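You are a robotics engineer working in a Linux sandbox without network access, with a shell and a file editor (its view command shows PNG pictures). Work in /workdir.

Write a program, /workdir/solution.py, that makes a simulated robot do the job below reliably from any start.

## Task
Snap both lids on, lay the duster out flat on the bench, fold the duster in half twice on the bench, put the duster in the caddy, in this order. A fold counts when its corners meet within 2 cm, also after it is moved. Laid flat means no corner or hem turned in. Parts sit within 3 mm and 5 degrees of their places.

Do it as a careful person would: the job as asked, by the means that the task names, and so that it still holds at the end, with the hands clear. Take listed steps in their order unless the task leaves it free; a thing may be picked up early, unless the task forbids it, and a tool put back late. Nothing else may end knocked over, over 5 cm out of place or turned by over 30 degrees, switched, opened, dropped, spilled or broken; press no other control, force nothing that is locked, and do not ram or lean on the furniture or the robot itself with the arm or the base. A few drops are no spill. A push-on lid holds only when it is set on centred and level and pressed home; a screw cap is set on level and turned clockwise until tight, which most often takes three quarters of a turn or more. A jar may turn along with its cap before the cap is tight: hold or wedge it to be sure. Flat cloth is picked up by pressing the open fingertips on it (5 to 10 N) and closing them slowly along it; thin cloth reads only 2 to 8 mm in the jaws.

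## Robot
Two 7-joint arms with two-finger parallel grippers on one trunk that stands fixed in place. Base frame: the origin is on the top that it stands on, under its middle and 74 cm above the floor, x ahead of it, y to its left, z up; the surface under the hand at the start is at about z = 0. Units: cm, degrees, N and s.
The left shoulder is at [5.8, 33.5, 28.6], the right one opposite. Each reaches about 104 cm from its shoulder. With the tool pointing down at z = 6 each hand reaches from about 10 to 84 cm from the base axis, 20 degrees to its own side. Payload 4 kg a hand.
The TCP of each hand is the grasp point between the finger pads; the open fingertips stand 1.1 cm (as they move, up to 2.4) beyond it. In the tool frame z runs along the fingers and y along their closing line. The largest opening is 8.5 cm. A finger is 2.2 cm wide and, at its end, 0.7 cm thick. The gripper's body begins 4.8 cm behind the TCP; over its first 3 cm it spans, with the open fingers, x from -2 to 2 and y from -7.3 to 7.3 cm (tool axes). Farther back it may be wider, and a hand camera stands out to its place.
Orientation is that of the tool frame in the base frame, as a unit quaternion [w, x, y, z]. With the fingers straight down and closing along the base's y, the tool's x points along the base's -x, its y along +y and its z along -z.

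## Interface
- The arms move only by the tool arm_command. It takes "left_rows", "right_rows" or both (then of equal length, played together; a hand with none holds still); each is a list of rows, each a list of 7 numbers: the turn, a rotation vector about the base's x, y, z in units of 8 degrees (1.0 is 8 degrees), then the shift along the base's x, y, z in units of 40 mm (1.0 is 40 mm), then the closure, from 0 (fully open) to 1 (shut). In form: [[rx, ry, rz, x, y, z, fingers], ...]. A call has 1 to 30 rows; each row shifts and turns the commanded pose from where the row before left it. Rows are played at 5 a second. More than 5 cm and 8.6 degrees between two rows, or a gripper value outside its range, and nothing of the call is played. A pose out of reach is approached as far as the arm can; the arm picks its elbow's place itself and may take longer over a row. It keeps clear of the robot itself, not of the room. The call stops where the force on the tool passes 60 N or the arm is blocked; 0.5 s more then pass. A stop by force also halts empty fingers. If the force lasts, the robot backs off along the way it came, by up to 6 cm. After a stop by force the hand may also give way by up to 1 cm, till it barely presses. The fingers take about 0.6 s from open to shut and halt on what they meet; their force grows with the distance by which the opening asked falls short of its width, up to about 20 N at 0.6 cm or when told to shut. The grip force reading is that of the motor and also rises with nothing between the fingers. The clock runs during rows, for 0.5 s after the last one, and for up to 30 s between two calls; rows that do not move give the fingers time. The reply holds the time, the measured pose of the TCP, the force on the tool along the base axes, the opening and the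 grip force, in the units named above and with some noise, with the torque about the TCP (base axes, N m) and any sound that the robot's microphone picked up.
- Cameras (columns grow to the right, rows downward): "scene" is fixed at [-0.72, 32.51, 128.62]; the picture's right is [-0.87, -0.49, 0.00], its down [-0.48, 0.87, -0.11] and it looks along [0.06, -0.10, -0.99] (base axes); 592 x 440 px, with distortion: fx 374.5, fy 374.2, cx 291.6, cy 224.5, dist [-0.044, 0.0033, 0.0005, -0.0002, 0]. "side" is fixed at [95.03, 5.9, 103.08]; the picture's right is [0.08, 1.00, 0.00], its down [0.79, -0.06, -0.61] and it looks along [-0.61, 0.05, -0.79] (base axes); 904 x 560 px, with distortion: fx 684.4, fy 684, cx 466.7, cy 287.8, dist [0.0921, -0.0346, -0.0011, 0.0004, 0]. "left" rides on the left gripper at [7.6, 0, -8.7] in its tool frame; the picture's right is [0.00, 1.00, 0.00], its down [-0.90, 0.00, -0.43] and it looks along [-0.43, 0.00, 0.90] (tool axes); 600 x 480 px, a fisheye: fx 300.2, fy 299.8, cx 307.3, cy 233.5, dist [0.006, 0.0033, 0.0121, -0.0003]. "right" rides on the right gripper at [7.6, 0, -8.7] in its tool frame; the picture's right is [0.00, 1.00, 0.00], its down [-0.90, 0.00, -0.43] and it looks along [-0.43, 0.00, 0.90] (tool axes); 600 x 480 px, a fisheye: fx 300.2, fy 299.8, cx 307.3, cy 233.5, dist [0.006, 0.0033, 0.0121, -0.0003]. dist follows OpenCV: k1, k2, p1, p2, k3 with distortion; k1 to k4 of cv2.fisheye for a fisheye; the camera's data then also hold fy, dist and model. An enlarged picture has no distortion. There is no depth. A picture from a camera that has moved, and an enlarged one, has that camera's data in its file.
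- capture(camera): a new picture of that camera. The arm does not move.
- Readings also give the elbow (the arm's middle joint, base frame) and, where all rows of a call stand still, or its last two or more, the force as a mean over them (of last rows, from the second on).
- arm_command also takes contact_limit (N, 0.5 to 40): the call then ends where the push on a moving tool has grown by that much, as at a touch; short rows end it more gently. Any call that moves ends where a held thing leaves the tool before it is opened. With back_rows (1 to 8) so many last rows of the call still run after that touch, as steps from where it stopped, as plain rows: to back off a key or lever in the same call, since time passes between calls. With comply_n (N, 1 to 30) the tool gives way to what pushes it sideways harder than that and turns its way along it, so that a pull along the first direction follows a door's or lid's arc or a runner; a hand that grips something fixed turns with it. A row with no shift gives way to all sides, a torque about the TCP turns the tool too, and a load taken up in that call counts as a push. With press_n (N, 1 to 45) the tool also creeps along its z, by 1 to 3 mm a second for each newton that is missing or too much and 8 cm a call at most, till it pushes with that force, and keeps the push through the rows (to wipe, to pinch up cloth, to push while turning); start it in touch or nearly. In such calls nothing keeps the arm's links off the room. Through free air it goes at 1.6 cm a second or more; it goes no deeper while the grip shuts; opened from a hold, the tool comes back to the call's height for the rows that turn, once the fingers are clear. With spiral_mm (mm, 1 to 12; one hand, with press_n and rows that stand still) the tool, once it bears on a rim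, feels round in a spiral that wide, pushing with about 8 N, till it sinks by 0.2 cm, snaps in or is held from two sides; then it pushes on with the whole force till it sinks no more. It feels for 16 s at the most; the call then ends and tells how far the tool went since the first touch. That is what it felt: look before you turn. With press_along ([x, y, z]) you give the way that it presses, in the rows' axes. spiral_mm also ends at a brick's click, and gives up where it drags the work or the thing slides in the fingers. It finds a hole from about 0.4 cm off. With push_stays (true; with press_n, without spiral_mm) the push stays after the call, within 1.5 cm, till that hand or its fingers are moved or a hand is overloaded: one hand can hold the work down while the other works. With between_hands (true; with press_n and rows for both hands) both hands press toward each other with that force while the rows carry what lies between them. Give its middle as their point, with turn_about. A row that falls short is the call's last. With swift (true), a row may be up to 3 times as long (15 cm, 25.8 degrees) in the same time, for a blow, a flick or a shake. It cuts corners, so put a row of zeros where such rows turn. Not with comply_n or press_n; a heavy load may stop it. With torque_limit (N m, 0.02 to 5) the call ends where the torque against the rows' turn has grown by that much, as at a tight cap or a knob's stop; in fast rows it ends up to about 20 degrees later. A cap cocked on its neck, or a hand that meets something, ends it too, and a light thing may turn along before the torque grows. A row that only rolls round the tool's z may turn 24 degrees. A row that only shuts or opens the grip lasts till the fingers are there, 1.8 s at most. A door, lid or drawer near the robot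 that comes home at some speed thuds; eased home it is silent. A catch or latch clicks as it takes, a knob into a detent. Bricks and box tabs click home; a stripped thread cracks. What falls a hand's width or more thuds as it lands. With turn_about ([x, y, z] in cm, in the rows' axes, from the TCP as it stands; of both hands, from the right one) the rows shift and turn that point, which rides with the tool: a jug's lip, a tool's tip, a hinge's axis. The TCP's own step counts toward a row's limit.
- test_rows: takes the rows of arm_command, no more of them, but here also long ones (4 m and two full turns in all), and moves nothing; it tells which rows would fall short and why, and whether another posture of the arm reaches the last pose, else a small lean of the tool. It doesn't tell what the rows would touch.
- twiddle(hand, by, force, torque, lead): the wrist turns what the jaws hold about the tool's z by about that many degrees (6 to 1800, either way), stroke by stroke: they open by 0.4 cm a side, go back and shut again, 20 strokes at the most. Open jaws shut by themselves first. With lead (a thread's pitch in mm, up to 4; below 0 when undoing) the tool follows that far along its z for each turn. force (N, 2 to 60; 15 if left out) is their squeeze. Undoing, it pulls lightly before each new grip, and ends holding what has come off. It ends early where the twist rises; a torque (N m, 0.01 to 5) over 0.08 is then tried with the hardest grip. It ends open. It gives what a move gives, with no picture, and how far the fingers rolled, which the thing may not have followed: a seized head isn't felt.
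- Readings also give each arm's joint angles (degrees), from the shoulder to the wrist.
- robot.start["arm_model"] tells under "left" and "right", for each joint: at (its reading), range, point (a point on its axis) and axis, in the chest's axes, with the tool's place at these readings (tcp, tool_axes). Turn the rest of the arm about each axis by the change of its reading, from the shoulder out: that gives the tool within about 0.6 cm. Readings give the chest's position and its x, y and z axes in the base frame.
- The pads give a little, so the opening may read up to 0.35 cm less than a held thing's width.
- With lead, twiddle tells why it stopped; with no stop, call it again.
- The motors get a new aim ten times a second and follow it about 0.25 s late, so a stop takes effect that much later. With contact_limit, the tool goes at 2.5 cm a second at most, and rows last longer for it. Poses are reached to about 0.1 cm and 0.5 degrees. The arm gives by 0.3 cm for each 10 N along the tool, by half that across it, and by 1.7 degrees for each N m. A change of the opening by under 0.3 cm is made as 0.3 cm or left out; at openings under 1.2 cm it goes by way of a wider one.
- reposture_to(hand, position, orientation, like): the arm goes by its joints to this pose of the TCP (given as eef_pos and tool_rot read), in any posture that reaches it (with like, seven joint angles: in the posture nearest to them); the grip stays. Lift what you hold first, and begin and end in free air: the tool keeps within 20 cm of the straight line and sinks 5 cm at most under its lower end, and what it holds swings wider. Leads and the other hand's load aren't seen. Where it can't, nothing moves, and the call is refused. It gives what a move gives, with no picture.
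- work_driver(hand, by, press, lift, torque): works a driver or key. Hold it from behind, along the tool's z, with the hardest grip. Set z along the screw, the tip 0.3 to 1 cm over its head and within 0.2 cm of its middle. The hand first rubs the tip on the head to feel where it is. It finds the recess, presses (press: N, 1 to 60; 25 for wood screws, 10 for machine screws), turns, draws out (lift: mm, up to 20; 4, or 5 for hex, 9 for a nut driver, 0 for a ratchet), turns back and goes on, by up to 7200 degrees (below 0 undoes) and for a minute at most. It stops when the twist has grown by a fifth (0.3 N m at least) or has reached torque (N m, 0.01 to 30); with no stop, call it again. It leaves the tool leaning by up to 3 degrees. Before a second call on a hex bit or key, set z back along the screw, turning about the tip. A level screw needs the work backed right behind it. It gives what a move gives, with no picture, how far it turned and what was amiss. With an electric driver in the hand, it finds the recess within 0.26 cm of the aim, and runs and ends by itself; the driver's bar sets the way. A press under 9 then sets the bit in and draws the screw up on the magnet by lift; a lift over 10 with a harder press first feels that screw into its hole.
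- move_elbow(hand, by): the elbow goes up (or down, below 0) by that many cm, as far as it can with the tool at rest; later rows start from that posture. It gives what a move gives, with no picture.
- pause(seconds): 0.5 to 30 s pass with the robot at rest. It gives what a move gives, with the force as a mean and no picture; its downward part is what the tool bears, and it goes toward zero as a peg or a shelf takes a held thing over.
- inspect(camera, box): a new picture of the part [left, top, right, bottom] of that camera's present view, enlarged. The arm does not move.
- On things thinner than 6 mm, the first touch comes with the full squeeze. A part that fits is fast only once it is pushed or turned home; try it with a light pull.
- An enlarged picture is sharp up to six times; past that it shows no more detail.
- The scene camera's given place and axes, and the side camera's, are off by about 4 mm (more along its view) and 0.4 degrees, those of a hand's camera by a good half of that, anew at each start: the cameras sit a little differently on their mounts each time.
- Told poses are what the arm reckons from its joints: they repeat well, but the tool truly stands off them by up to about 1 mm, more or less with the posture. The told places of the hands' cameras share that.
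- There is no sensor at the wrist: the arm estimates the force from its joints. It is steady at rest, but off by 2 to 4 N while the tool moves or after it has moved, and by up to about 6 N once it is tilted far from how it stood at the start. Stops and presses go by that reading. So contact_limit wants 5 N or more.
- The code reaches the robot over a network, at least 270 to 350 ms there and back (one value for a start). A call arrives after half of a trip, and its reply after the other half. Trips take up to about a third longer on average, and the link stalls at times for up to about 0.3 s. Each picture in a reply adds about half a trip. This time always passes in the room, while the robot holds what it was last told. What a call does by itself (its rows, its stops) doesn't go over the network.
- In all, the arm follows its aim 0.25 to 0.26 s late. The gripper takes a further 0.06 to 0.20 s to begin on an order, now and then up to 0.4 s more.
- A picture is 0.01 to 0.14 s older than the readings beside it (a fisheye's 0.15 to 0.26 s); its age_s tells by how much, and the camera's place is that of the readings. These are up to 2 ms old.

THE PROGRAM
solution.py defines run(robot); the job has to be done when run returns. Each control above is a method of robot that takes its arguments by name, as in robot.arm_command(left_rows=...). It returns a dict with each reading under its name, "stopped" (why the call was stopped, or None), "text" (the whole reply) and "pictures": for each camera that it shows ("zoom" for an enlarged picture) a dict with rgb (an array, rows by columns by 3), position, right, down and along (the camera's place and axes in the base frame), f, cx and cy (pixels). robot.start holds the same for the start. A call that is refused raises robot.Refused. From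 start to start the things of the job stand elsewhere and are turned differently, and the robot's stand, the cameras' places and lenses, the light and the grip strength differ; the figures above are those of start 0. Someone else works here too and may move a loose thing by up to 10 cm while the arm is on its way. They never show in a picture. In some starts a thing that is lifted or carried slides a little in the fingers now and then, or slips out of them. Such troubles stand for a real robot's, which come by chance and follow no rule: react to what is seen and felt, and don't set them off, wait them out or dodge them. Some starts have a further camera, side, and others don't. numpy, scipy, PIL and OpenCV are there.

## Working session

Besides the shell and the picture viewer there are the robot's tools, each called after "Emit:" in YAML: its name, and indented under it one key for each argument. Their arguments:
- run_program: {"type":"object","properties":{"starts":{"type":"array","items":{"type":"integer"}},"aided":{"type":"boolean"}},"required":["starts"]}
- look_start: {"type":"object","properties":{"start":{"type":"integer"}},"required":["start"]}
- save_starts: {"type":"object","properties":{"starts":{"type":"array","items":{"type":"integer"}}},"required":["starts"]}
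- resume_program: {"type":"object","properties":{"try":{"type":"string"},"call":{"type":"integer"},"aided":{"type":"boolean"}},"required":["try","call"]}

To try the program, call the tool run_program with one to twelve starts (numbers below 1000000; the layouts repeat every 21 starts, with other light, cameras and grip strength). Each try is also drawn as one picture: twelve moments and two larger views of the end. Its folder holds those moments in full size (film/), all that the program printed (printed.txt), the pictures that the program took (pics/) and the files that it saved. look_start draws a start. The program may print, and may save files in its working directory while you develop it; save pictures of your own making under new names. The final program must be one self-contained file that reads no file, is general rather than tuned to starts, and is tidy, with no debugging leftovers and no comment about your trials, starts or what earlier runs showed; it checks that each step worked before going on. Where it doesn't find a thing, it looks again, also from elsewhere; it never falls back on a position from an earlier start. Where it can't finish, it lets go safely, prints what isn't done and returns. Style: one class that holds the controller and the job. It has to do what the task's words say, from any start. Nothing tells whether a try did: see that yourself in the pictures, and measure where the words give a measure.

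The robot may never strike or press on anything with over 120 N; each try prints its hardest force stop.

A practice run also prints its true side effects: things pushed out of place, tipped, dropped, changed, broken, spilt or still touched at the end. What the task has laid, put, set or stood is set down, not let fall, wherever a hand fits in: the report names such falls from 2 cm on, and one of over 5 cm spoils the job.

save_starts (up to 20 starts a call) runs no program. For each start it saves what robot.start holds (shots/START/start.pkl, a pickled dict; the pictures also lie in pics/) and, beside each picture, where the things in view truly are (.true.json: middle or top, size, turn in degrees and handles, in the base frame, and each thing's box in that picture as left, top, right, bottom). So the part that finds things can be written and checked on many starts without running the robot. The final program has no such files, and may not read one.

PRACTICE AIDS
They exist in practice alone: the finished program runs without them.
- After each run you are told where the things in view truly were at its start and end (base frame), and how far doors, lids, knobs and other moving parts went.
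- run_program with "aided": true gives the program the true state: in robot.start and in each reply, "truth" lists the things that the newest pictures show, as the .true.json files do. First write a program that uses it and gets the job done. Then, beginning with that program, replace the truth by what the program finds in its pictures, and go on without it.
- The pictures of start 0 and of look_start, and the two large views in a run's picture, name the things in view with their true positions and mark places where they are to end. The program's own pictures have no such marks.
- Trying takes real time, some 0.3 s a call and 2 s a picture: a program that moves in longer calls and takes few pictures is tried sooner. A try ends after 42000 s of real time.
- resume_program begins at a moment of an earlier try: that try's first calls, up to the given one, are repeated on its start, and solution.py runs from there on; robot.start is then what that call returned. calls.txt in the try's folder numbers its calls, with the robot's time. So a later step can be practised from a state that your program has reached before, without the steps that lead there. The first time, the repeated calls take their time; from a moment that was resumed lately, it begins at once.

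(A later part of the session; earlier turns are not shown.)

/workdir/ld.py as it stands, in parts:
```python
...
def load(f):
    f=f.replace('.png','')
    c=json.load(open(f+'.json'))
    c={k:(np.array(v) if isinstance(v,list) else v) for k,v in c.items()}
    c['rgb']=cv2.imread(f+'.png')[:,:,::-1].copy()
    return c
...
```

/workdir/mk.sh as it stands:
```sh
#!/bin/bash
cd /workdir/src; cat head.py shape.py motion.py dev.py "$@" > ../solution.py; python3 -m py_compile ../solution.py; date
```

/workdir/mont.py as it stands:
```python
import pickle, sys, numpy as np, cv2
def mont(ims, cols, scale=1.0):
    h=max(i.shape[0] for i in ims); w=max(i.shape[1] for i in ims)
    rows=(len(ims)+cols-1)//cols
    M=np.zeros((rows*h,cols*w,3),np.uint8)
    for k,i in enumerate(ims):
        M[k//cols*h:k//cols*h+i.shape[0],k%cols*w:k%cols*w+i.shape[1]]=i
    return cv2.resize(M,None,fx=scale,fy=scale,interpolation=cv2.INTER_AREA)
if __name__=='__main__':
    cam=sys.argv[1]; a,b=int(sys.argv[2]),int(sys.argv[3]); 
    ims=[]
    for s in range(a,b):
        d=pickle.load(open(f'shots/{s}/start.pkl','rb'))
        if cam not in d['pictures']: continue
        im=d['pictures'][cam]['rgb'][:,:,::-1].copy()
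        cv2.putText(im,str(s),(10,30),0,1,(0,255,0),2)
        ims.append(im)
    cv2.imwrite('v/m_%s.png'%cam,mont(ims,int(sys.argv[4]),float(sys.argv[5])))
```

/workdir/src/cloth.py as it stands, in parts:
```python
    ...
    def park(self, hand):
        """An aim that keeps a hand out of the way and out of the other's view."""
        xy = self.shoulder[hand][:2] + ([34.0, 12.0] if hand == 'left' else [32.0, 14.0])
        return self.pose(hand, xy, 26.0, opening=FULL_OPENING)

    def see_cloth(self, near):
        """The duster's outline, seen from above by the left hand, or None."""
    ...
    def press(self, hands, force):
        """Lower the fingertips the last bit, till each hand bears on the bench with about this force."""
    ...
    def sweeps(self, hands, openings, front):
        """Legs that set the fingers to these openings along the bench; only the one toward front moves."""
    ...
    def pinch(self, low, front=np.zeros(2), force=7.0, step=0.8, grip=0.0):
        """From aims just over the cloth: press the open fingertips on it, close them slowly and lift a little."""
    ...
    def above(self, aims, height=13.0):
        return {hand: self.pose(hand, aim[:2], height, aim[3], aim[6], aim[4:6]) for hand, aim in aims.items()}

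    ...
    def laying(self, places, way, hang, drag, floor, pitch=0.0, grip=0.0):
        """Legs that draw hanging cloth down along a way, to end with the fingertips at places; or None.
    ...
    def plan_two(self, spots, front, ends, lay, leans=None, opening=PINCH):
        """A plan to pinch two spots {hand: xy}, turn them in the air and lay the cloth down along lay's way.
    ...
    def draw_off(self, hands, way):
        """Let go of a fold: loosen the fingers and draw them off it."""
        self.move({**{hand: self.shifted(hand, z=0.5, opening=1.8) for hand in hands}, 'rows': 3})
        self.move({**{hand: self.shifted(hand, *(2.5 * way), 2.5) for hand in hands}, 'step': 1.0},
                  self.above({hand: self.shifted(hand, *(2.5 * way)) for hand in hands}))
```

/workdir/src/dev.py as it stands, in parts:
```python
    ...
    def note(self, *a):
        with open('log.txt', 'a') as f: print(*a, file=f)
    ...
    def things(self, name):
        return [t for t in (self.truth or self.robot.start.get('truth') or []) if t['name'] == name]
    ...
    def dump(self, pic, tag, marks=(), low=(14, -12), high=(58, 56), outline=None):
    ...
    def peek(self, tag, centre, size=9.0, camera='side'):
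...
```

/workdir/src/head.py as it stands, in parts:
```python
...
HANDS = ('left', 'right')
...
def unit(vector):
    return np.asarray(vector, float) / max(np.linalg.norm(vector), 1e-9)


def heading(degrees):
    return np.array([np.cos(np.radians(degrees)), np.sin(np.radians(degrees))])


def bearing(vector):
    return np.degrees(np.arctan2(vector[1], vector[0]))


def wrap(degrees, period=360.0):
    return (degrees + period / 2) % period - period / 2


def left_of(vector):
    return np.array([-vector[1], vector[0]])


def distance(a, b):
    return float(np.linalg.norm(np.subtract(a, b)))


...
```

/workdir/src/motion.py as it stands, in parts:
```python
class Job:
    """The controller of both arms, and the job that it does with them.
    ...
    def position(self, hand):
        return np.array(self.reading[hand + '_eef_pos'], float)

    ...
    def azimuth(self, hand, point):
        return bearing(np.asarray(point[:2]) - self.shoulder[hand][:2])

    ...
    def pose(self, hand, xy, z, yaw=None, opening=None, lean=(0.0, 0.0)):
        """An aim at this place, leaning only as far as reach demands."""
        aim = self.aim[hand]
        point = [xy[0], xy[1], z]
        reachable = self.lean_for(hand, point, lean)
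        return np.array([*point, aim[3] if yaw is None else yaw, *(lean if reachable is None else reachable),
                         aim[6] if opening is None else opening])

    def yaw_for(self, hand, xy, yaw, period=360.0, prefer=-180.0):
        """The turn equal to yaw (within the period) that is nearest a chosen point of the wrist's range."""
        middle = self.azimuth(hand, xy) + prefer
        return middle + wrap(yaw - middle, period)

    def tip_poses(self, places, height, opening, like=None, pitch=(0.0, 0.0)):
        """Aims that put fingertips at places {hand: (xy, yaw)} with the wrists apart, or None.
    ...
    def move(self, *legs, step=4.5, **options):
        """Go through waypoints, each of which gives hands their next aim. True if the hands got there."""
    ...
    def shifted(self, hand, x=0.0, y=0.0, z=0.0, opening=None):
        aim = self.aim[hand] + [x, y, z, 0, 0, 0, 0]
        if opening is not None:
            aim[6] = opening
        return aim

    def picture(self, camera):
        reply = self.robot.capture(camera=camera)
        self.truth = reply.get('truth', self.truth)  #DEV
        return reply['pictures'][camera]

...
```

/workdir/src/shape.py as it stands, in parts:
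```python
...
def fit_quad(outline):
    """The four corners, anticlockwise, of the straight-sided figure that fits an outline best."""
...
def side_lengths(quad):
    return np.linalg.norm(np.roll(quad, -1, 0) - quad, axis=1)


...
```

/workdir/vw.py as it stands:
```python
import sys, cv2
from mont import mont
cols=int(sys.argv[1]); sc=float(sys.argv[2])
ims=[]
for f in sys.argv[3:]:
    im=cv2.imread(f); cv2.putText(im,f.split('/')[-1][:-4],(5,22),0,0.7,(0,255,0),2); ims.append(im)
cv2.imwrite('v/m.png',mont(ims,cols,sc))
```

```bash
cd /workdir && cat src/cloth_v2.py | sed -n 95,333p; cat src/x10.py src/x8.py
```

```text
            legs.insert(0, {**like, 'step': 1.5 if angle > 1.4 else 3.0})
        return legs

    def drag_out(self, outline, tip):
        """Hang the duster from one tip and draw it out along the bench, so that a corner trails."""
        spot = pinch_spot(outline, tip['point'], bearing(tip['inward']), self.caution)
        turn = wrap(-90 - bearing(tip['inward']))
        yaw = self.yaw_for('left', spot, bearing(tip['inward']), 180, -180 - turn / 2)
        low = self.tip_poses({'left': (spot, yaw)}, 0.7, PINCH + 1.0)
        end = np.array([38.0, self.free_from + 42])
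        legs = self.laying({'left': (end, yaw + turn)}, heading(90), 37.0, 2.0, 0.3)
        if low is None or legs is None or not self.can_move(self.above(low), low):
            return None
        self.dump(self.seen, 'drag', [spot], outline=outline)  #DEV
        if not self.pinch(low):
            return False
        if not self.holds('left'):
            self.put_back(['left'])
            return False
        if not self.move({'left': self.pose('left', spot, 22.0)}, *legs) or not self.holds('left'):
            self.give_up_hold(['left'])
            return False
        self.release(['left'])
        return True

    def give_up_hold(self, hands):
        """After a slip or a stop: lay down whatever is still held, in the open part of the bench."""
        holding = [hand for hand in hands if self.holds(hand)]
        self.note('SLIP', holding)  #DEV
        if len(holding) == 1:
            hand = holding[0]
            other = HANDS[1 - HANDS.index(hand)]
            self.move({other: self.park(other)})
            way = 1 if hand == 'left' else -1
            middle = np.array([38.0, self.free_from + 20])
            self.move({hand: self.pose(hand, middle - [0, 12 * way], 38.0)}, {hand: self.pose(hand, middle + [0, 16 * way], 3.6)})
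        elif holding:
            self.move({hand: self.pose(hand, self.aim[hand][:2], 4.0, lean=self.aim[hand][4:6]) for hand in hands})
        if holding:
            self.release(holding)

    def plan_two(self, spots, front, hang, centre, drag, floor, side_by_side=True):
        """Ways to pinch two spots and lay the cloth down again with its middle at centre, the easiest first."""
        plans = []
        for left, right in (spots, spots[::-1]):
            line, span = bearing(left - right), distance(left, right)
            final = 90.0 if side_by_side else line
            turn = wrap(final - line)
            ways = [heading(bearing(front) + turn)] if front.any() else [heading(final - 90), heading(final + 90)]
            for way in ways:
                end = centre(way)
                starts, ends = {}, {}
                for hand, spot, sign in zip(HANDS, (left, right), (1, -1)):
                    goal = end + sign * span / 2 * heading(final)
                    shift = (self.azimuth(hand, goal) - self.azimuth(hand, spot) - turn) / 2
                    yaw = self.yaw_for(hand, spot, line + 90 * (1 + sign), 180 if span > 21 else 360, shift - 180)
                    starts[hand], ends[hand] = (spot, yaw), (goal, yaw + turn)
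                low = self.tip_poses(starts, 0.7, PINCH)
                legs = self.laying(ends, way, hang, drag(way), floor) if low else None
                arms = [np.linspace(self.shoulder[hand][:2], starts[hand][0], 30) for hand in HANDS]
                gap = np.linalg.norm(arms[0][:, None] - arms[1][None], axis=2).min()
                if legs and gap > 0.3 * span:
                    leans = sum(np.linalg.norm(aims[hand][4:6]) for aims in (low, legs[-1]) for hand in HANDS)
                    cost = leans + 30 * (1 - gap / span) + (30 if way[0] < -0.5 else 0)
                    plans.append({'cost': cost, 'starts': starts, 'ends': ends, 'low': low, 'way': way, 'front': front,
                                  'lay': (way, hang, drag(way), floor), 'final': final})
        return sorted(plans, key=lambda plan: plan['cost'])

    def carrying(self, plan, top):
        """Legs that lift both hands from their pinch and turn them, a fixed span apart, to the aims of top."""
        starts = plan['starts']
        middle, line = (starts['left'][0] + starts['right'][0]) / 2, starts['left'][0] - starts['right'][0]
        middle = middle - plan['front'] * PINCH / 2
        turn = top['left'][3] - starts['left'][1]
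        goal = (top['left'][:3] + top['right'][:3]) / 2
        legs, like = [], plan['low']
        for done, risen in ((0.0, 0.45), (0.1, 0.75), (0.35, 1.0), (0.68, 1.0)):
            places = {hand: (middle + (goal[:2] - middle) * done + sign * (np.linalg.norm(line) - 0.3) / 2 * heading(bearing(line) + turn * done),
                             starts[hand][1] + turn * done) for hand, sign in zip(HANDS, (1, -1))}
            blend = {hand: plan['low'][hand] + (top[hand] - plan['low'][hand]) * done for hand in HANDS}
            like = self.tip_poses(places, (goal[2] - 2.4) * risen, 0.0, blend)
            if like is None:
                return None
            legs.append({**like, 'step': 3.0})
        return legs + [top]

    def lay_by_two(self, plan, stretch, layers=1):
        """Pinch by a plan, lift, pull taut and lay down. None if the plan is out of reach, else whether it went well."""
        legs = self.laying(plan['ends'], *plan['lay'])
        lift = self.carrying(plan, legs[0])
        if lift is None or not self.can_move(self.above(plan['low']), plan['low'], *lift, legs[3], legs[-1]):
            return None
        self.note('PLAN', round(plan['cost']), plan['way'].round(1))  #DEV
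        self.dump(self.seen, 'two', [plan['starts'][hand][0] for hand in HANDS], outline=self.outline)  #DEV
        if not self.pinch(plan['low'], plan['front']):
            return False
        if min(map(self.opening, HANDS)) < 0.17 * layers:
            self.put_back(HANDS, plan['front'])
            return False
        went = self.move(*lift)
        if went and stretch:
            along = heading(plan['final'])
            self.move({hand: self.shifted(hand, *(sign * stretch / 2 * along)) for hand, sign in zip(HANDS, (1, -1))}, step=0.4, contact_limit=5)
            gained = {hand: (self.position(hand) - legs[0][hand][:3])[:2] @ along for hand in HANDS}
            wider = (gained['left'] - gained['right'] - self.var['slack']) / 2
            self.note('SPAN', round(distance(*[plan['starts'][h][0] for h in HANDS]), 1), round(2 * wider, 1), self.force('left'), self.force('right'))  #DEV
            ends = {hand: (plan['ends'][hand][0] + sign * wider * along, plan['ends'][hand][1]) for hand, sign in zip(HANDS, (1, -1))}
            legs = self.laying(ends, *plan['lay']) or legs
        self.film('hang'); self.du('hang')  #DEV
        if not (went and all(map(self.holds, HANDS)) and self.move(*legs) and all(map(self.holds, HANDS))):
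            self.give_up_hold(HANDS)
            return False
        self.film('laid'); self.du('laid')  #DEV
        return True

    def lay_from(self, outline, first, second):
        """Spread the duster from two tips between which its outline runs anticlockwise.

        A nearly open duster is let go at the bench's front edge, where the pinched hem can drop open.
        """
        line = second['point'] - first['point']
        spots = [pinch_spot(outline, tip['point'], bearing(line), self.caution) for tip in (first, second)]
        if distance(*spots) < 12:
            return None
        last = area_of(outline) > 0.72 * SIDE ** 2 and distance(*spots) > SIDE - 6
        ahead = self.front_edge - (0.3 if last else 8.0)
        plans = self.plan_two(spots, -left_of(unit(spots[1] - spots[0])), SIDE - PINCH - 0.8,
                              lambda way: np.array([ahead if way[0] > 0 else 28.0, self.free_from + SIDE / 2]),
                              lambda way: ahead - 47.0 + 3.0 if way[0] > 0 else 2.5, 0.03)
        for plan in plans:
            went = self.lay_by_two(plan, 9.0)
            if went:
                self.release(HANDS, plan['way'])
                self.film('released')  #DEV
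                if last and plan['way'][0] > 0:
                    self.draw_back()
            if went is not None:
                return went
        return None

    def draw_back(self):
        """Slide the spread duster back from the bench's edge, with fingertips pressed on its near hem."""
        near, ends = self.front_edge - (SIDE - PINCH - 0.8) + 3.0, {}
        for hand, sign in zip(HANDS, (1, -1)):
            spot = np.array([near - 7.5, self.free_from + SIDE / 2 + sign * 11.5])
            ends[hand] = (spot, self.yaw_for(hand, spot, 0.0, 180))
        low = {hand: aim + [7.5, 0, 0, 0, 0, 0, 0] for hand, aim in self.tip_poses(ends, 0.7, 0.0).items()}
        if self.move(self.above(low), {**low, 'step': 3.0}):
            self.press(HANDS, 5.0)
            self.move({**{hand: self.shifted(hand, x=-7.5) for hand in HANDS}, 'step': 1.0})
        self.move({**{hand: self.shifted(hand, z=2.0) for hand in HANDS}, 'step': 1.0}, self.above(self.aim))

    def slide_off(self, hands, way):
        """Let go of a fold: loosen the fingers and draw them over it, which lays it flat."""
        self.move({hand: self.shifted(hand, *(0.6 * way), 0.3, 1.8) for hand in hands})
        self.move({**{hand: self.shifted(hand, *(4.0 * way), 0.1) for hand in hands}, 'step': 1.0},
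                  {hand: self.shifted(hand, *(4.5 * way), 3.0) for hand in hands})
        self.move(self.above({hand: self.aim[hand] for hand in hands}))

    def spread(self):
        """Work the duster flat: draw it out till two tips of one hem show, then lay it down from them."""
        near, drags, self.caution = np.array([34.0, 8.0]), 0, 0.0
        for attempt in range(self.var['tries']):
            self.outline = outline = self.see_cloth(near)
            if outline is None:
                raise Stuck('the duster was not found')
            tips = tips_of(outline)
            corner, hem = flat_faults(outline)
            head = max(tips, key=lambda tip: tip['point'][1]) if drags > 1 else None
            tail = min(tips, key=lambda tip: tip['point'][1]) if drags else None
            edges = whole_edges(outline, tips, [tip for tip in (head, tail) if tip])
            self.du('look'); self.note('SHAPE', round(area_of(outline)), 'faults', round(corner, 2), round(hem, 2), 'drags', drags, 'edges', [round(float(e[0]), 1) for e in edges[:3]])  #DEV
            if corner < self.var['corner'] and hem < self.var['hem']:
                self.dump(self.seen, 'flat', outline=outline)  #DEV
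                return outline
            went = None
            for doubt, first, second in sorted(edges, key=lambda edge: edge[0] + 0.8 * unit(edge[1]['point'] - edge[2]['point'])[1]):
                if went is None and doubt < (3.0, 4.0, 9.0)[min(drags, 2)]:
                    went = self.lay_from(outline, first, second)
            if went is not None:
                drags = 0 if went else drags
            for tip in sorted(tips, key=lambda tip: abs(tip['angle'] - 65) - 100 * (tip is tail)):
                if went is None:
                    went = self.drag_out(outline, tip)
                    drags += bool(went)
            self.caution = 0.0 if went else (self.caution + 0.7) % 2.5
            near = np.array([38.0, self.free_from + 18])
        raise Stuck('the duster is not spread out flat')

    def fold(self, outline, layers):
        """Lift the duster by its middle line, so that its halves meet, and lay it over."""
        quad = fit_quad(outline)
        middles = (quad + np.roll(quad, -1, 0)) / 2
        plans = []
        for first, second in (middles[::2], middles[1::2]):
            if layers == 1 or distance(first, second) < 0.7 * SIDE:
                inset = 1.6 * unit(second - first)
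                home = np.array([39.0, self.free_from + SIDE / 2])
                plans += self.plan_two([first + inset, second - inset], np.zeros(2), SIDE / 2 - PINCH / 2,
                                       lambda way: home + 7.0 * way, lambda way: 3.0, 2 * layers * LAYER - 0.08, layers == 1)
        for plan in sorted(plans, key=lambda plan: plan['cost']):
            went = self.lay_by_two(plan, 0.0, layers)
            if went:
                self.slide_off(HANDS, plan['way'])
                self.fold_way = plan['way']
                self.du('slid')  #DEV
            if went is not None:
                return went
        return False

    def stow(self, outline, corner, place, way):
        """Pinch the folded duster at the corner where its layers end, and lay it down at a place."""
        quad = fit_quad(outline)
        index = np.argmin(np.linalg.norm(quad - corner, axis=1))
        front = unit(quad[index] - quad[index - 2])
        depth = distance(quad[index], quad[index - 2])
        inside = self.var['inside']
        spot = quad[index] - inside * front
        turn = wrap(bearing(way) - bearing(front))
        goal = place + (depth / 2 - inside) * way
        shift = (self.azimuth('right', goal) - self.azimuth('right', spot) - turn) / 2
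        yaw = self.yaw_for('right', spot, bearing(front), 180, shift - 180)
        low = self.tip_poses({'right': (spot, yaw)}, 1.2, PINCH)
        legs = self.laying({'right': (goal, yaw + turn)}, way, depth - inside, 0.0, 0.6 + 4 * LAYER - 0.05)
        if not low or not legs: self.note('NO STOW', spot, goal); return  #DEV
        self.dump(self.seen, 'stow', [spot], outline=outline)  #DEV
        self.move({'left': self.park('left')})
        self.pinch(low)
        self.move({'right': self.pose('right', spot - 6 * front, 18.0), 'step': 2.5}, {'right': self.pose('right', spot - 7 * front, 28.0)},
                  {'right': self.pose('right', legs[0]['right'][:2], 28.0, yaw + turn)})
        self.du('hang')  #DEV
        self.move(*legs)
        self.du('laid')  #DEV
        if self.var['letgo'] == 'reverse':
            self.release(['right'])
        else:
            self.move({'right': self.shifted('right', z=0.5)}, {'right': self.shifted('right', z=0.5, opening=3.0), 'rows': 4})
            self.move(self.above({'right': self.aim['right']}))
        self.du('left')  #DEV

    def setup(self):
        self.front_edge = 55.5
    def own(self):
        return np.array(self.things('duster')[0]['own_corners'])[:, :2]
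    def gaps(self, tag, way):
        c = np.array(self.things('duster')[0]['own_corners']); r = (c - c.mean(0))
        self.note('GAPS', tag, 'along', (r[:, :2] @ way).round(1), 'across', (r[:, :2] @ left_of(way)).round(1), 'z', c[:, 2], 'top', self.things('duster')[0]['top_z'])
    def go(self, plan, tag, **pinch):
        way = plan['lay']['way']
        self.note('FEASIBLE', tag, self.feasible(plan), round(plan['cost']))
        self.pinch(plan['low'], plan['front'], **pinch)
        self.move(*plan['lift'], {'rows': 3}); self.gaps('hang', way)
        self.move(*plan['legs']); self.gaps('laid', way)
        c = np.mean([self.position(h) for h in HANDS], 0); self.peek(tag + 'laid', c - [*(5*way), 0], 18)
        self.draw_off(HANDS, way); self.gaps('off', way)
        self.outline = self.see_cloth(self.own().mean(0) + 6*way); self.dump(self.seen, tag, outline=self.outline)
        self.note('SIDES', side_lengths(fit_quad(self.outline)).round(1))
        self.peek(tag + 'off', c - [*(5*way), 0], 18)
    def frame(self):
        c = self.own(); w0 = heading(-58); across = c @ left_of(w0)
        ends = [np.mean([p for p, a in zip(c, across) if (a > across.mean()) == s], 0) for s in (True, False)]
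        u = unit(ends[0] - ends[1])
        return (ends[0] + ends[1]) / 2, -left_of(u)
    def lens(self):
        c = self.own(); return round(distance(c[1], c[2]), 1), round(distance(c[0], c[3]), 1)
    def close_up(self, tag, hand='left', size=4.5):
        self.peek(tag, self.position(hand) - [0, 0, 1.0], size, hand)
    def work(self):
        self.picture('scene')
        opening, force, step, inset, lean = self.V
        hem, w = self.frame()
        spots = {'left': hem + inset*w, 'right': hem + 14.0*w}
        way = heading(0)
        plan = self.plan_two(spots, np.zeros(2), np.array([42.5, 12]), dict(way=way, hang=13.3, drag=0.0, floor=0.55, pitch=30.0, grip=0.42),
                             {'left': -lean*w, 'right': 4*w}, opening=opening)
        self.pinch(plan['low'], force=force, step=step, grip=0.42); self.close_up('up'); self.close_up('upR', 'right')
        self.move(*plan['lift'], {'rows': 3}); self.close_up('hang', size=9); self.gaps('hang', way)
        self.move(*plan['legs']); self.gaps('laid', way); self.close_up('laid', size=9)
        self.draw_off(HANDS, way); self.gaps('off', way); self.close_up('off', size=12)
        self.outline = self.see_cloth(self.own().mean(0) + 6*way); self.dump(self.seen, 'f2', outline=self.outline)
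        self.note('SIDES', side_lengths(fit_quad(self.outline)).round(1))
        self.peek('side', [37, 12, 0], 13)
    V = (5.4, 8, .5, 1.6, 4)

def run(robot):
    Job(robot).work()

    def setup(self):
        self.front_edge = 55.5
    def own(self):
        return np.array(self.things('duster')[0]['own_corners'])[:, :2]
    def gaps(self, tag, way):
        c = np.array(self.things('duster')[0]['own_corners']); r = (c - c.mean(0))
        self.note('GAPS', tag, 'along', (r[:, :2] @ way).round(1), 'across', (r[:, :2] @ left_of(way)).round(1), 'z', c[:, 2], 'top', self.things('duster')[0]['top_z'])
    def go(self, plan, tag, **pinch):
        way = plan['lay']['way']
        self.note('FEASIBLE', tag, self.feasible(plan), round(plan['cost']))
        self.pinch(plan['low'], plan['front'], **pinch)
        self.move(*plan['lift'], {'rows': 3}); self.gaps('hang', way)
        self.move(*plan['legs']); self.gaps('laid', way)
        c = np.mean([self.position(h) for h in HANDS], 0); self.peek(tag + 'laid', c - [*(5*way), 0], 18)
        self.draw_off(HANDS, way); self.gaps('off', way)
        self.outline = self.see_cloth(self.own().mean(0) + 6*way); self.dump(self.seen, tag, outline=self.outline)
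        self.note('SIDES', side_lengths(fit_quad(self.outline)).round(1))
        self.peek(tag + 'off', c - [*(5*way), 0], 18)
    def work(self):
        V = self.V
        self.picture('scene')
        c = self.own(); home = np.array([36.0, c.mean(0)[1] + 1])
        mids = (c + np.roll(c, -1, 0)) / 2
        L, R = mids[np.argmax(mids[:, 1])], mids[np.argmin(mids[:, 1])]
        u = unit(L - R); back = left_of(u) * V['e1'] / 2
        way = heading(-58)
        plan = self.plan_two({'left': L - 1.6*u + back, 'right': R + 1.6*u + back}, np.zeros(2), home + 6.5*way,
                             dict(way=way, hang=13.8, drag=0.0, floor=0.3, pitch=V['pitch']), opening=4.0)
        self.go(plan, 'f1', force=8.0, step=0.45)
        c = self.own(); quad = fit_quad(self.outline)
        depth = np.sort(c @ way); across = c @ left_of(way)
        low2 = [min([p for p, a in zip(c, across) if (a > across.mean()) == s], key=lambda p: p @ way) for s in (True, False)]
        u = unit(low2[0] - low2[1]); w = -left_of(u); hem = (low2[0] + low2[1]) / 2
        rel = self.outline - hem; near = np.abs(rel @ u) < 2
        a, b = (rel[near] @ w).min(), (rel[near] @ w).max()
        self.note('HEM seen at', round(a, 2), 'fold at', round(b, 2))
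        spots = {'left': hem + (a + V['inset'])*w, 'right': hem + (b - 1.2)*w}
        way2 = heading(0)
        plan = self.plan_two(spots, np.zeros(2), home + 6.5*way2, dict(way=way2, hang=13.8, drag=0.0, floor=0.55, pitch=V['pitch']),
                             {'left': -V['lean']*w, 'right': 4*w}, opening=4.0)
        self.go(plan, 'f2', force=V['force'], step=0.45)
    V = dict(e1=0.9, pitch=30.0, inset=1.2, lean=10.0, force=8.0)

def run(robot):
    Job(robot).work()
```

```bash
cd /workdir && ls runs/019*/ runs/019*/film; cat runs/019*/log.txt | cut -c1-260; python3 - <<'E'
import json,glob
d=json.load(open(glob.glob('shots/0/pics/*scene*.true.json')[0]))
print(json.dumps(d)[:3000])
E
```

```text
runs/019_start13/:
calls.txt
film
film.png
log.txt
p01_up.png
p02_upR.png
p03_hang.png
p04_laid.png
p05_off.png
p07_side.png
pics
printed.txt
solution.py
v06_f2.pkl
v06_f2.png

runs/019_start13/film:
00_238s.png
01_238s.png
02_239s.png
03_239s.png
04_239s.png
05_254s.png
06_254s.png
07_268s.png
08_268s.png
09_268s.png
10_279s.png
11_279s.png
  . t=245.0 (0s) L [32.6, 18.1, 3.1] y-57 l6 F[1, 0, 0] w5.32 g0.0 R [39.3, 7.5, 2.8] y-237 l4 F[0, 1, 2] w5.28 g0.0 
  . t=246.0 (3s) L [32.6, 18.2, 2.6] y-57 l6 F[0, -1, 0] w5.32 g0.1 R [39.3, 7.5, 2.4] y-237 l4 F[0, 1, 3] w5.28 g0.0 
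  . t=247.0 (5s) L [32.6, 18.1, 2.4] y-57 l6 F[0, 1, 6] w5.37 g0.4 R [39.3, 7.5, 2.3] y-237 l4 F[0, 1, 4] w5.28 g0.5 
  . t=248.0 (8s) R [39.3, 7.5, 2.2] y-237 l4 F[0, 1, 8] w5.32 g0.7 
  . t=249.0 (12s) L [32.6, 18.1, 2.4] y-57 l6 F[0, 0, 6] w5.37 g1.1 
  . t=254.2 (29s) L [32.7, 18.1, 3.1] y-57 l6 F[2, -1, 1] w0.4 g8.7 R [39.2, 7.5, 2.8] y-237 l4 F[0, 1, 2] w0.53 g4.0 
DUSTER closed own [[19.9, 11.8, 0.2], [20.0, 12.4, 0.2], [42.2, 27.4, 0.3], [42.3, 27.4, 0.1]] open 0.46 top 2.7 sides 0.6 26.8 0.2 27.3 diag 27.2 26.9
CLOSED [0.4, 0.53]
  . t=255.4 (36s) L [32.6, 18.2, 5.0] y-57 l6 F[0, 0, -1] w0.33 g6.3 R [39.2, 7.4, 4.8] y-237 l4 F[0, 1, 0] w0.53 g4.2 
DUSTER pinched own [[20.0, 11.7, 0.2], [20.1, 12.4, 0.2], [41.4, 27.4, 0.3], [41.5, 27.4, 0.1]] open 0.45 top 4.5 sides 0.7 26.1 0.2 26.6 diag 26.5 26.1
PINCH {'left': (5, 0.33, 6.3), 'right': (4, 0.53, 4.2)}
  . t=261.2 (67s) L [24.3, 18.4, 19.1] y-90 l6 F[2, 0, 0] w0.33 g6.2 R [24.1, 5.6, 19.0] y-270 l6 F[1, 0, 1] w0.53 g3.5 
GAPS hang along [-1.3 -1.2  1.3  1.2] across [-2.6  0.4  1.3  0.9] z [0.1 2.7 3.4 2.8] top 18.4
  . t=265.7 (84s) L [43.5, 18.4, 3.2] y-90 l31 F[-1, -1, 3] w0.33 g5.7 R [43.4, 5.6, 3.0] y-270 l31 F[0, 2, 2] w0.53 g3.4 
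GAPS laid along [-3.2 -0.6  3.1  0.7] across [-2.9  0.1  1.7  1. ] z [0.6 0.1 0.1 0.1] top 2.7
  . t=268.0 (94s) L [43.5, 18.4, 3.8] y-90 l31 F[1, 0, 0] w1.85 g0.1 R [43.3, 5.6, 3.5] y-270 l31 F[2, 1, -1] w1.85 g0.2 
  . t=270.8 (98s) L [46.0, 18.4, 13.0] y-90 l31 F[1, -1, 0] w1.85 g0.1 R [45.8, 5.6, 12.9] y-270 l31 F[1, 0, 0] w1.85 g0.1 
GAPS off along [-3.3 -0.6  3.1  0.7] across [-2.9  0.1  1.7  1. ] z [0.6 0.1 0.1 0.1] top 2.9
  . t=277.4 (103s) L [35.5, 20.0, 35.0] y-180 l0 F[1, 0, -1] w8.51 g0.0 R [37.9, -19.0, 25.9] y-270 l0 F[1, 1, 1] w8.51 g0.2 
SIDES [17.5 15.3 16.7 18.4]
{"time_s": 0.0, "things": [{"name": "pot lid", "centre": [20.3, -20.7, 3.0], "size": [4.5, 4.5, 1.5], "yaw": 28.0, "tilt": 0, "foot_top_z": [2.2, 3.7], "box": [304, 100, 317, 114]}, {"name": "pot lid", "centre": [39.1, -10.8, 3.0], "size": [4.5, 4.5, 1.5], "yaw": 28.0, "tilt": 0, "foot_top_z": [2.2, 3.7], "box": [248, 98, 257, 112]}, {"name": "duster", "centre": [29.8, 3.9, 2.4], "corners": [[39.7, 2.2, 0.1], [25.2, 14.1, 0.1], [23.0, 10.0, 0.6], [28.1, -5.6, 1.8]], "top_z": 7.6, "own_corners": [[34.2, 11.5, 0.1], [39.7, 2.2, 0.1], [26.8, 6.6, 5.6], [25.2, 14.1, 0.1]], "lies_open": 0.2, "box": [230, 133, 276, 186]}, {"name": "bench", "top": [16.5, 35.0, 0.0], "size": [162.0, 78.0], "yaw": -90.0}, {"name": "caddy", "top": [36.5, -28.7, 0.6], "size": [25.8, 21.6], "yaw": -152.0}, {"name": "yellow plug", "centre": [35.8, 75.5, 2.1], "size": [1.5, 1.5, 7.0], "yaw": 90.0, "tilt": 90, "foot_top_z": [1.4, 2.9], "box": [118, 319, 139, 333]}, {"name": "yellow lead", "centre": [45.3, 79.3, 1.7], "corners": [[47.6, 76.7, 1.6], [48.8, 81.0, 1.6], [40.3, 83.0, 2.1], [40.3, 75.5, 2.1]], "top_z": 2.1, "box": [90, 310, 119, 340]}, {"name": "caddy", "centre": [34.8, -25.5, 2.3], "size": [27.0, 30.0, 4.6], "yaw":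 28.0, "tilt": 0, "foot_top_z": [0.0, 4.6], "box": [243, 39, 320, 121]}, {"name": "yellow plug", "centre": [35.8, 83.0, 2.1], "size": [1.5, 1.5, 7.0], "yaw": 90.0, "tilt": 90, "foot_top_z": [1.4, 2.9], "box": [107, 339, 128, 352]}, {"name": "red plug", "centre": [35.8, 87.5, 2.1], "size": [1.5, 1.5, 7.0], "yaw": 90.0, "tilt": 90, "foot_top_z": [1.4, 2.9], "box": [100, 351, 121, 365]}, {"name": "red lead", "centre": [45.3, 91.2, 1.7], "corners": [[48.1, 88.9, 1.6], [48.0, 93.5, 1.6], [40.3, 95.0, 2.1], [40.3, 87.5, 2.1]], "top_z": 2.1, "box": [72, 342, 101, 372]}, {"name": "red plug", "centre": [35.8, 95.0, 2.1], "size": [1.5, 1.5, 7.0], "yaw": 90.0, "tilt": 90, "foot_top_z": [1.4, 2.9], "box": [88, 371, 109, 385]}]}
```

```bash
cd /workdir && python3 vw.py 3 1.0 runs/019_start13/p01_up.png runs/019_start13/p02_upR.png runs/019_start13/p03_hang.png runs/019_start13/p04_laid.png runs/019_start13/p05_off.png runs/019_start13/p07_side.png
```

```text
(no output)
```

View /workdir/v/m.png

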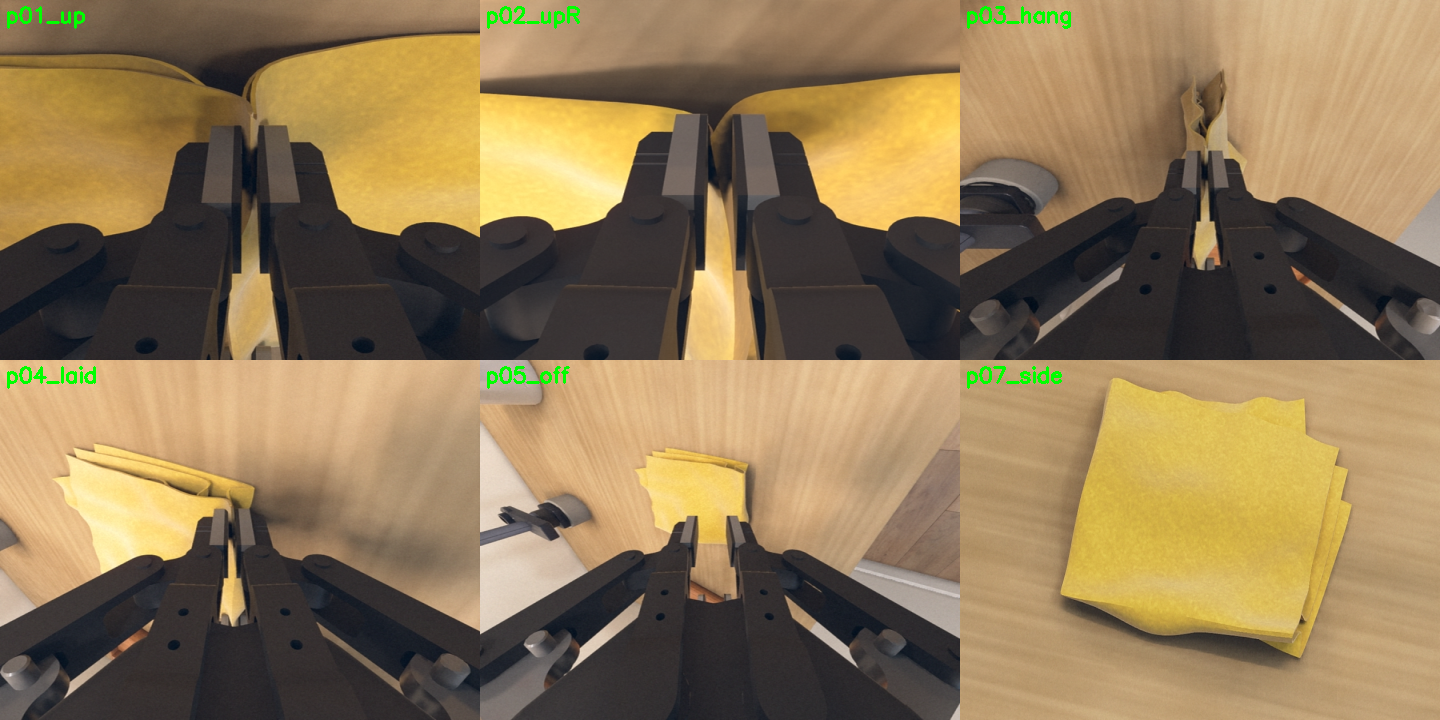

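```bash
cd /workdir && cat > src/x11.py <<'E'

    def setup(self):
        self.front_edge = 55.5
    def own(self):
        return np.array(self.things('duster')[0]['own_corners'])[:, :2]
    def gaps(self, tag, way):
        c = np.array(self.things('duster')[0]['own_corners']); r = (c - c.mean(0))
        self.note('GAPS', tag, 'along', (r[:, :2] @ way).round(1), 'across', (r[:, :2] @ left_of(way)).round(1), 'z', c[:, 2], 'top', self.things('duster')[0]['top_z'], 'max', round(max(distance(a, b) for a in c for b in c), 1))
    def frame(self):
        c = self.own(); w0 = heading(-58); across = c @ left_of(w0)
        ends = [np.mean([p for p, a in zip(c, across) if (a > across.mean()) == s], 0) for s in (True, False)]
        u = unit(ends[0] - ends[1])
        return (ends[0] + ends[1]) / 2, -left_of(u)
    def close_up(self, tag, hand='left', size=4.5):
        self.peek(tag, self.position(hand) - [0, 0, 1.0], size, hand)
    def work(self):
        import os
        self.note(os.getcwd())
        self.picture('scene')
        opening, force, step, inset, lean = self.V
        hem, w = self.frame()
        spots = {'left': hem + inset*w, 'right': hem + 14.0*w}
        way = heading(0)
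        plan = self.plan_two(spots, np.zeros(2), np.array([42.5, 12]), dict(way=way, hang=15.9 - opening/2, drag=0.0, floor=0.55, pitch=35.0),
                             {'left': -lean*w, 'right': 4*w}, opening=opening)
        self.pinch(plan['low'], force=force, step=step); self.close_up('up')
        self.move(*plan['lift'], {'rows': 3}); self.close_up('hang', size=9); self.gaps('hang', way)
        self.move(*plan['legs']); self.gaps('laid', way); self.close_up('laid', size=9)
        self.draw_off(HANDS, way); self.gaps('off', way); self.close_up('off', size=12)
        self.outline = self.see_cloth(self.own().mean(0) + 6*way); self.dump(self.seen, 'f2', outline=self.outline)
        self.note('SIDES', side_lengths(fit_quad(self.outline)).round(1))
        self.peek('side', [37, 12, 0], 13)
    V = (8.0, 8, .6, 2.0, 4)

def run(robot):
    Job(robot).work()
E
./mk.sh cloth.py x11.py
```

```text
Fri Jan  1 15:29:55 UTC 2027
```

Emit:
resume_program:
  try: "015_start13"
  call: 92
  aided: true

```text
start 13: the program ran to its end; ended at 282 s after 23 calls; force stops 0; side effects: none; picture: runs/020_start13/film.png
truly, at the start (base frame, cm): pot lid middle [38.2, -43.3, 3.0], turned 165.0 degrees; pot lid middle [17.8, -37.7, 3.0], turned 165.0 degrees; duster middle [23.6, -5.3, 2.1], its own corners [[27.3, 0.0, 0.1], [33.7, -6.8, 0.1], [17.6, -1.9, 1.5], [13.8, -1.8, 0.1]], 19% lying open; bench top [16.5, 25.0, 0.0], turned -90.0 degrees; caddy top [31.8, -26.4, 0.6], turned -15.0 degrees; caddy middle [30.9, -29.9, 2.3], turned 165.0 degrees; yellow plug middle [35.8, 65.5, 2.1], turned 90.0 degrees
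truly, at the end (base frame, cm): pot lid middle [38.2, -43.3, 3.0], turned 165.0 degrees; pot lid middle [17.8, -37.7, 3.0], turned 165.0 degrees; duster middle [37.1, 13.1, 0.5], its own corners [[29.2, 20.7, 0.6], [29.9, 20.5, 0.7], [30.8, 20.3, 0.1], [29.8, 20.1, 0.2]], 26% lying open; bench top [16.5, 25.0, 0.0], turned -90.0 degrees; caddy top [31.8, -26.4, 0.6], turned -15.0 degrees; caddy middle [30.9, -29.9, 2.3], turned 165.0 degrees
```

```bash
cd /workdir && grep -v '^  \.' runs/020_start13/log.txt | cut -c1-200; python3 vw.py 3 0.8 runs/020_start13/p0*.png
```

```text
/workdir/runs/020_start13
DUSTER closed own [[21.1, 12.0, 0.2], [21.4, 12.7, 0.3], [42.6, 26.1, 0.2], [42.3, 26.2, 0.1]] open 0.41 top 3.8 sides 0.8 25.1 0.3 25.5 diag 25.7 24.9
CLOSED [0.4, 0.4]
DUSTER pinched own [[21.1, 12.0, 0.2], [21.5, 12.8, 0.3], [41.9, 26.0, 0.2], [41.7, 26.0, 0.1]] open 0.4 top 5.8 sides 0.9 24.3 0.2 24.9 diag 25.1 24.1
PINCH {'left': (6, 0.4, 39.6), 'right': (6, 0.4, 8.8)}
GAPS hang along [-1.4 -2.7  2.2  1.9] across [ 0.4  0.5 -0.6 -0.5] z [3.  4.1 2.7 2.4] top 18.3 max 5.2
GAPS laid along [-0.7 -0.   0.9 -0.1] across [ 0.3  0.1 -0.2 -0.4] z [0.5 0.7 0.1 0.2] top 3.6 max 1.7
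GAPS off along [-0.7 -0.   0.9 -0.1] across [ 0.3  0.1 -0.1 -0.3] z [0.6 0.7 0.1 0.2] top 2.4 max 1.7
SIDES [16.7 15.7 15.1 15.8]
```

View /workdir/v/m.png

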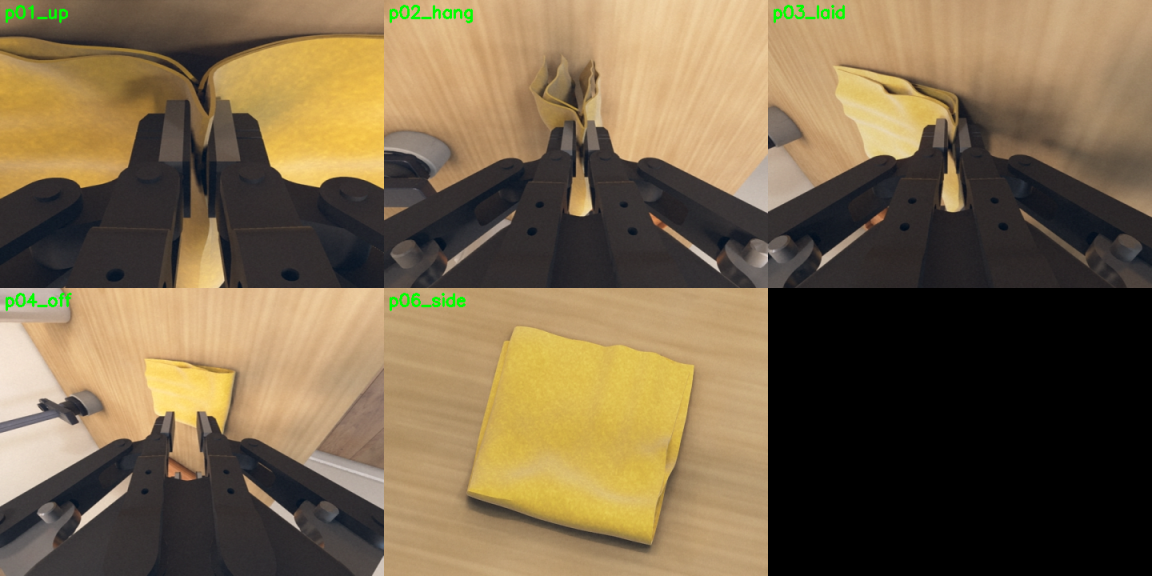

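```bash
cd /workdir && tail -8 runs/020_start13/calls.txt | cut -c1-150; grep '^  \.' runs/020_start13/log.txt | cut -c1-170 | sed -n 1,9p
```

```text
108 271.3 s arm_command
109 273.3 s arm_command
110 273.6 s capture
111 274.1 s inspect
112 280.1 s arm_command
113 280.4 s capture
114 280.9 s capture
115 281.4 s inspect
  . t=244.7 (0s) L [32.8, 17.6, 2.2] y-57 l6 F[0, 0, 0] w7.92 g0.0 R [39.3, 7.4, 2.1] y-237 l6 F[0, 1, 1] w7.92 g0.0 
  . t=245.7 (4s) L [32.8, 17.6, 1.9] y-57 l6 F[0, 0, 0] w7.92 g0.1 R [39.3, 7.4, 1.7] y-237 l6 F[0, 1, 2] w7.92 g0.0 
  . t=246.7 (9s) L [32.8, 17.6, 1.6] y-57 l6 F[1, 0, 6] w7.96 g1.5 R [39.4, 7.5, 1.6] y-237 l6 F[-1, 0, 6] w7.92 g1.7 
  . t=247.7 (15s) R [39.4, 7.5, 1.6] y-237 l6 F[0, 0, 9] w7.96 g2.4 
  . t=258.3 (87s) L [32.8, 17.6, 3.1] y-57 l6 F[0, 0, 0] w0.4 g39.5 R [39.3, 7.4, 2.8] y-237 l6 F[0, 1, 0] w0.4 g9.5 
  . t=259.5 (96s) L [32.7, 17.6, 5.0] y-57 l6 F[1, 0, -2] w0.4 g39.6 R [39.2, 7.4, 4.8] y-237 l6 F[0, 1, -1] w0.4 g8.8 
  . t=264.4 (134s) L [25.6, 18.1, 17.7] y-90 l6 F[1, -2, 0] w0.4 g39.6 R [25.5, 5.8, 17.6] y-270 l6 F[1, 2, 1] w0.4 g8.4 
  . t=268.9 (169s) L [43.6, 18.1, 3.2] y-90 l36 F[-2, -2, 7] w0.4 g39.7 R [43.4, 5.8, 2.9] y-270 l36 F[1, 2, 2] w0.44 g9.3 
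  . t=271.3 (187s) L [43.6, 18.2, 3.5] y-90 l36 F[1, 0, -1] w1.85 g0.0 R [43.6, 5.8, 3.4] y-270 l36 F[2, 0, -1] w1.85 g0.1 
```

```bash
cd /workdir && cat > src/x12.py <<'E'

    def setup(self):
        self.front_edge = 55.5
    def own(self):
        return np.array(self.things('duster')[0]['own_corners'])[:, :2]
    def gaps(self, tag, way):
        c = np.array(self.things('duster')[0]['own_corners']); r = (c - c.mean(0))
        self.note('GAPS', tag, 'along', (r[:, :2] @ way).round(1), 'across', (r[:, :2] @ left_of(way)).round(1), 'z', c[:, 2], 'top', self.things('duster')[0]['top_z'], 'max', round(max(distance(a, b) for a in c for b in c), 1))
    def close_up(self, tag, hand='right', size=4.5):
        self.peek(tag, self.position(hand) - [0, 0, 1.0], size, hand)
    def work(self):
        import os
        n = int(os.path.basename(os.getcwd())[:3])
        V = self.V[n % len(self.V)]; self.note('VARIANT', V)
        self.outline = self.see_cloth(np.array([37, 13.]))
        quad = fit_quad(self.outline); corner = self.own().mean(0)
        k = np.argmin(np.linalg.norm(quad - corner, axis=1))
        place = np.array([31.8, -26.4]); op = V['opening']
        if V['mode'] == 'diag':
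            front = unit(quad[k] - quad[k - 2]); depth = (corner - quad[k - 2]) @ front; way = heading(120); aside = 0
        else:
            sides = [unit(quad[k] - quad[k - 1]), unit(quad[k] - quad[k - 3])]
            front = max(sides, key=lambda s: s @ heading(V['dir'])); depth = 15.5; way = heading(165 if V['dir'] == 180 else 75)
            aside = V['aside'] * np.sign((quad.mean(0) - corner) @ left_of(front))
        spot = corner - (V['a'] + op/2) * front + aside * left_of(front)
        turn = wrap(bearing(way) - bearing(front))
        body = depth - V['a'] - op
        goal = place + (body - depth/2) * way + (aside - np.sign(aside) * 7.75) * left_of(way)
        shift = (self.azimuth('right', goal) - self.azimuth('right', spot) - turn) / 2
        yaw = self.yaw_for('right', spot, bearing(front) + 90, 180, shift - 180)
        low = self.tip_poses({'right': (spot, yaw)}, 1.0, op)
        self.move({'left': self.park('left')})
        self.pinch(low, -front * V['anchor'], force=8, step=0.6); self.gaps('pinch', front); self.peek('pinch', [*spot, 2], 12)
        here = self.aim['right'][:2].copy()
        legs = self.laying({'right': (goal + 1.0 * way, yaw + turn)}, way, body, -2.0, 2.6)
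        self.move({'right': self.pose('right', here - 3 * front, 14.0), 'step': 2.5}, {'right': self.pose('right', here - 6 * front, body + 9)},
                  {'right': self.pose('right', legs[0]['right'][:2], body + 9, yaw + turn)}, legs[0], {'rows': 2})
        self.gaps('hang', way); self.peek('hang', self.position('right') - [0, 0, 8], 16)
        self.move(*legs[1:])
        self.move({**self.tip_poses({'right': (goal, yaw + turn)}, 1.5, 0.0), 'step': 0.6})
        self.press(['right'], 5.0)
        self.gaps('laid', way); self.peek('laid', [*place, 1], 16)
        self.move(*self.sweeps(['right'], np.arange(1.3, op + 0.5, 0.6), way))
        self.gaps('open', way)
        self.move({'right': self.shifted('right', z=3.0), 'step': 1.5}, self.above({'right': self.aim['right']}), {'right': self.pose('right', place + [8, 25], 25)})
        self.gaps('end', way); self.peek('end', [*place, 1], 16)
    V = [dict(mode='diag', a=1.8, opening=7.0, anchor=1.0), dict(mode='side', a=1.2, opening=7.0, anchor=1.0, dir=180, aside=6.0),
         dict(mode='diag', a=2.2, opening=8.0, anchor=0.0)]

def run(robot):
    Job(robot).work()
E
./mk.sh cloth.py x12.py; cat fake.py | head -60
```

```text
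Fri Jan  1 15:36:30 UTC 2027
"""Kinematic stand-in used to catch slips of the pen before a real run."""
import pickle, sys, os, glob, numpy as np, importlib.util
from scipy.spatial.transform import Rotation as R
class Fake:
    class Refused(Exception): pass
    def __init__(s, start, pkls):
        s.start = pickle.load(open(f'/workdir/shots/{start}/start.pkl','rb')); s.r = dict(s.start); s.pk = pkls; s.k = 0
        s.r['clock']=0
        import json; t=json.load(open(f'/workdir/shots/{start}/pics/000_scene.true.json')); s.start['truth']=t if isinstance(t,list) else t['things']
    def arm_command(s, left_rows=None, right_rows=None, **o):
        r = s.r = dict(s.r); r['stopped']=None; r['text']=''
        for h, rows in (('left',left_rows),('right',right_rows)):
            if not rows: continue
            assert 0<len(rows)<=30
            w,x,y,z=r[h+'_tool_rot']; q=R.from_quat([x,y,z,w]); p=np.array(r[h+'_eef_pos'],float)
            for row in rows:
                assert np.linalg.norm(row[:3])*8<=8.6 and np.linalg.norm(row[3:6])*4<=5.0 and 0<=row[6]<=1,row
                q=R.from_rotvec(np.array(row[:3])*8,degrees=True)*q; p=p+4*np.array(row[3:6])
            x,y,z,w=q.as_quat(); r[h+'_tool_rot']=[w,x,y,z]; r[h+'_eef_pos']=p.tolist()
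            wd=r[h+'_gripper_width']=round(max(0.5,(1-rows[-1][6])*8.53),2); r[h+'_grip_force']=20
            r[h+'_contact_force']=[0,0,max(0,32*(np.sqrt(5.715**2-(wd/2-.6)**2)-3.305+0.12-p[2]))]
        r['clock']=round(r['clock']+0.85+0.2*len(left_rows or right_rows),1)
        return r
    def test_rows(s, **k): return {'text':'every row is in reach'}
    def reposture_to(s, **k): return s.r
    def capture(s, camera):
        if camera=='side': return {'pictures':{'side':s.start['pictures']['side']}}
        d=pickle.load(open(s.pk[min(s.k,len(s.pk)-1)],'rb')); s.k+=1
        return {'pictures':{camera:d['pic']},'truth':d['truth']}
    def inspect(s, camera, box): return {'pictures':{'zoom':s.start['pictures']['scene']}}
if __name__=='__main__':
    pk=[os.path.abspath(p) for p in sys.argv[2:]]
    os.makedirs('/tmp/fk',exist_ok=True); os.chdir('/tmp/fk'); [os.remove(f) for f in glob.glob('*')]
    sp=importlib.util.spec_from_file_location('sol','/workdir/solution.py'); m=importlib.util.module_from_spec(sp); sp.loader.exec_module(m)
    m.run(Fake(int(sys.argv[1]),pk))
```

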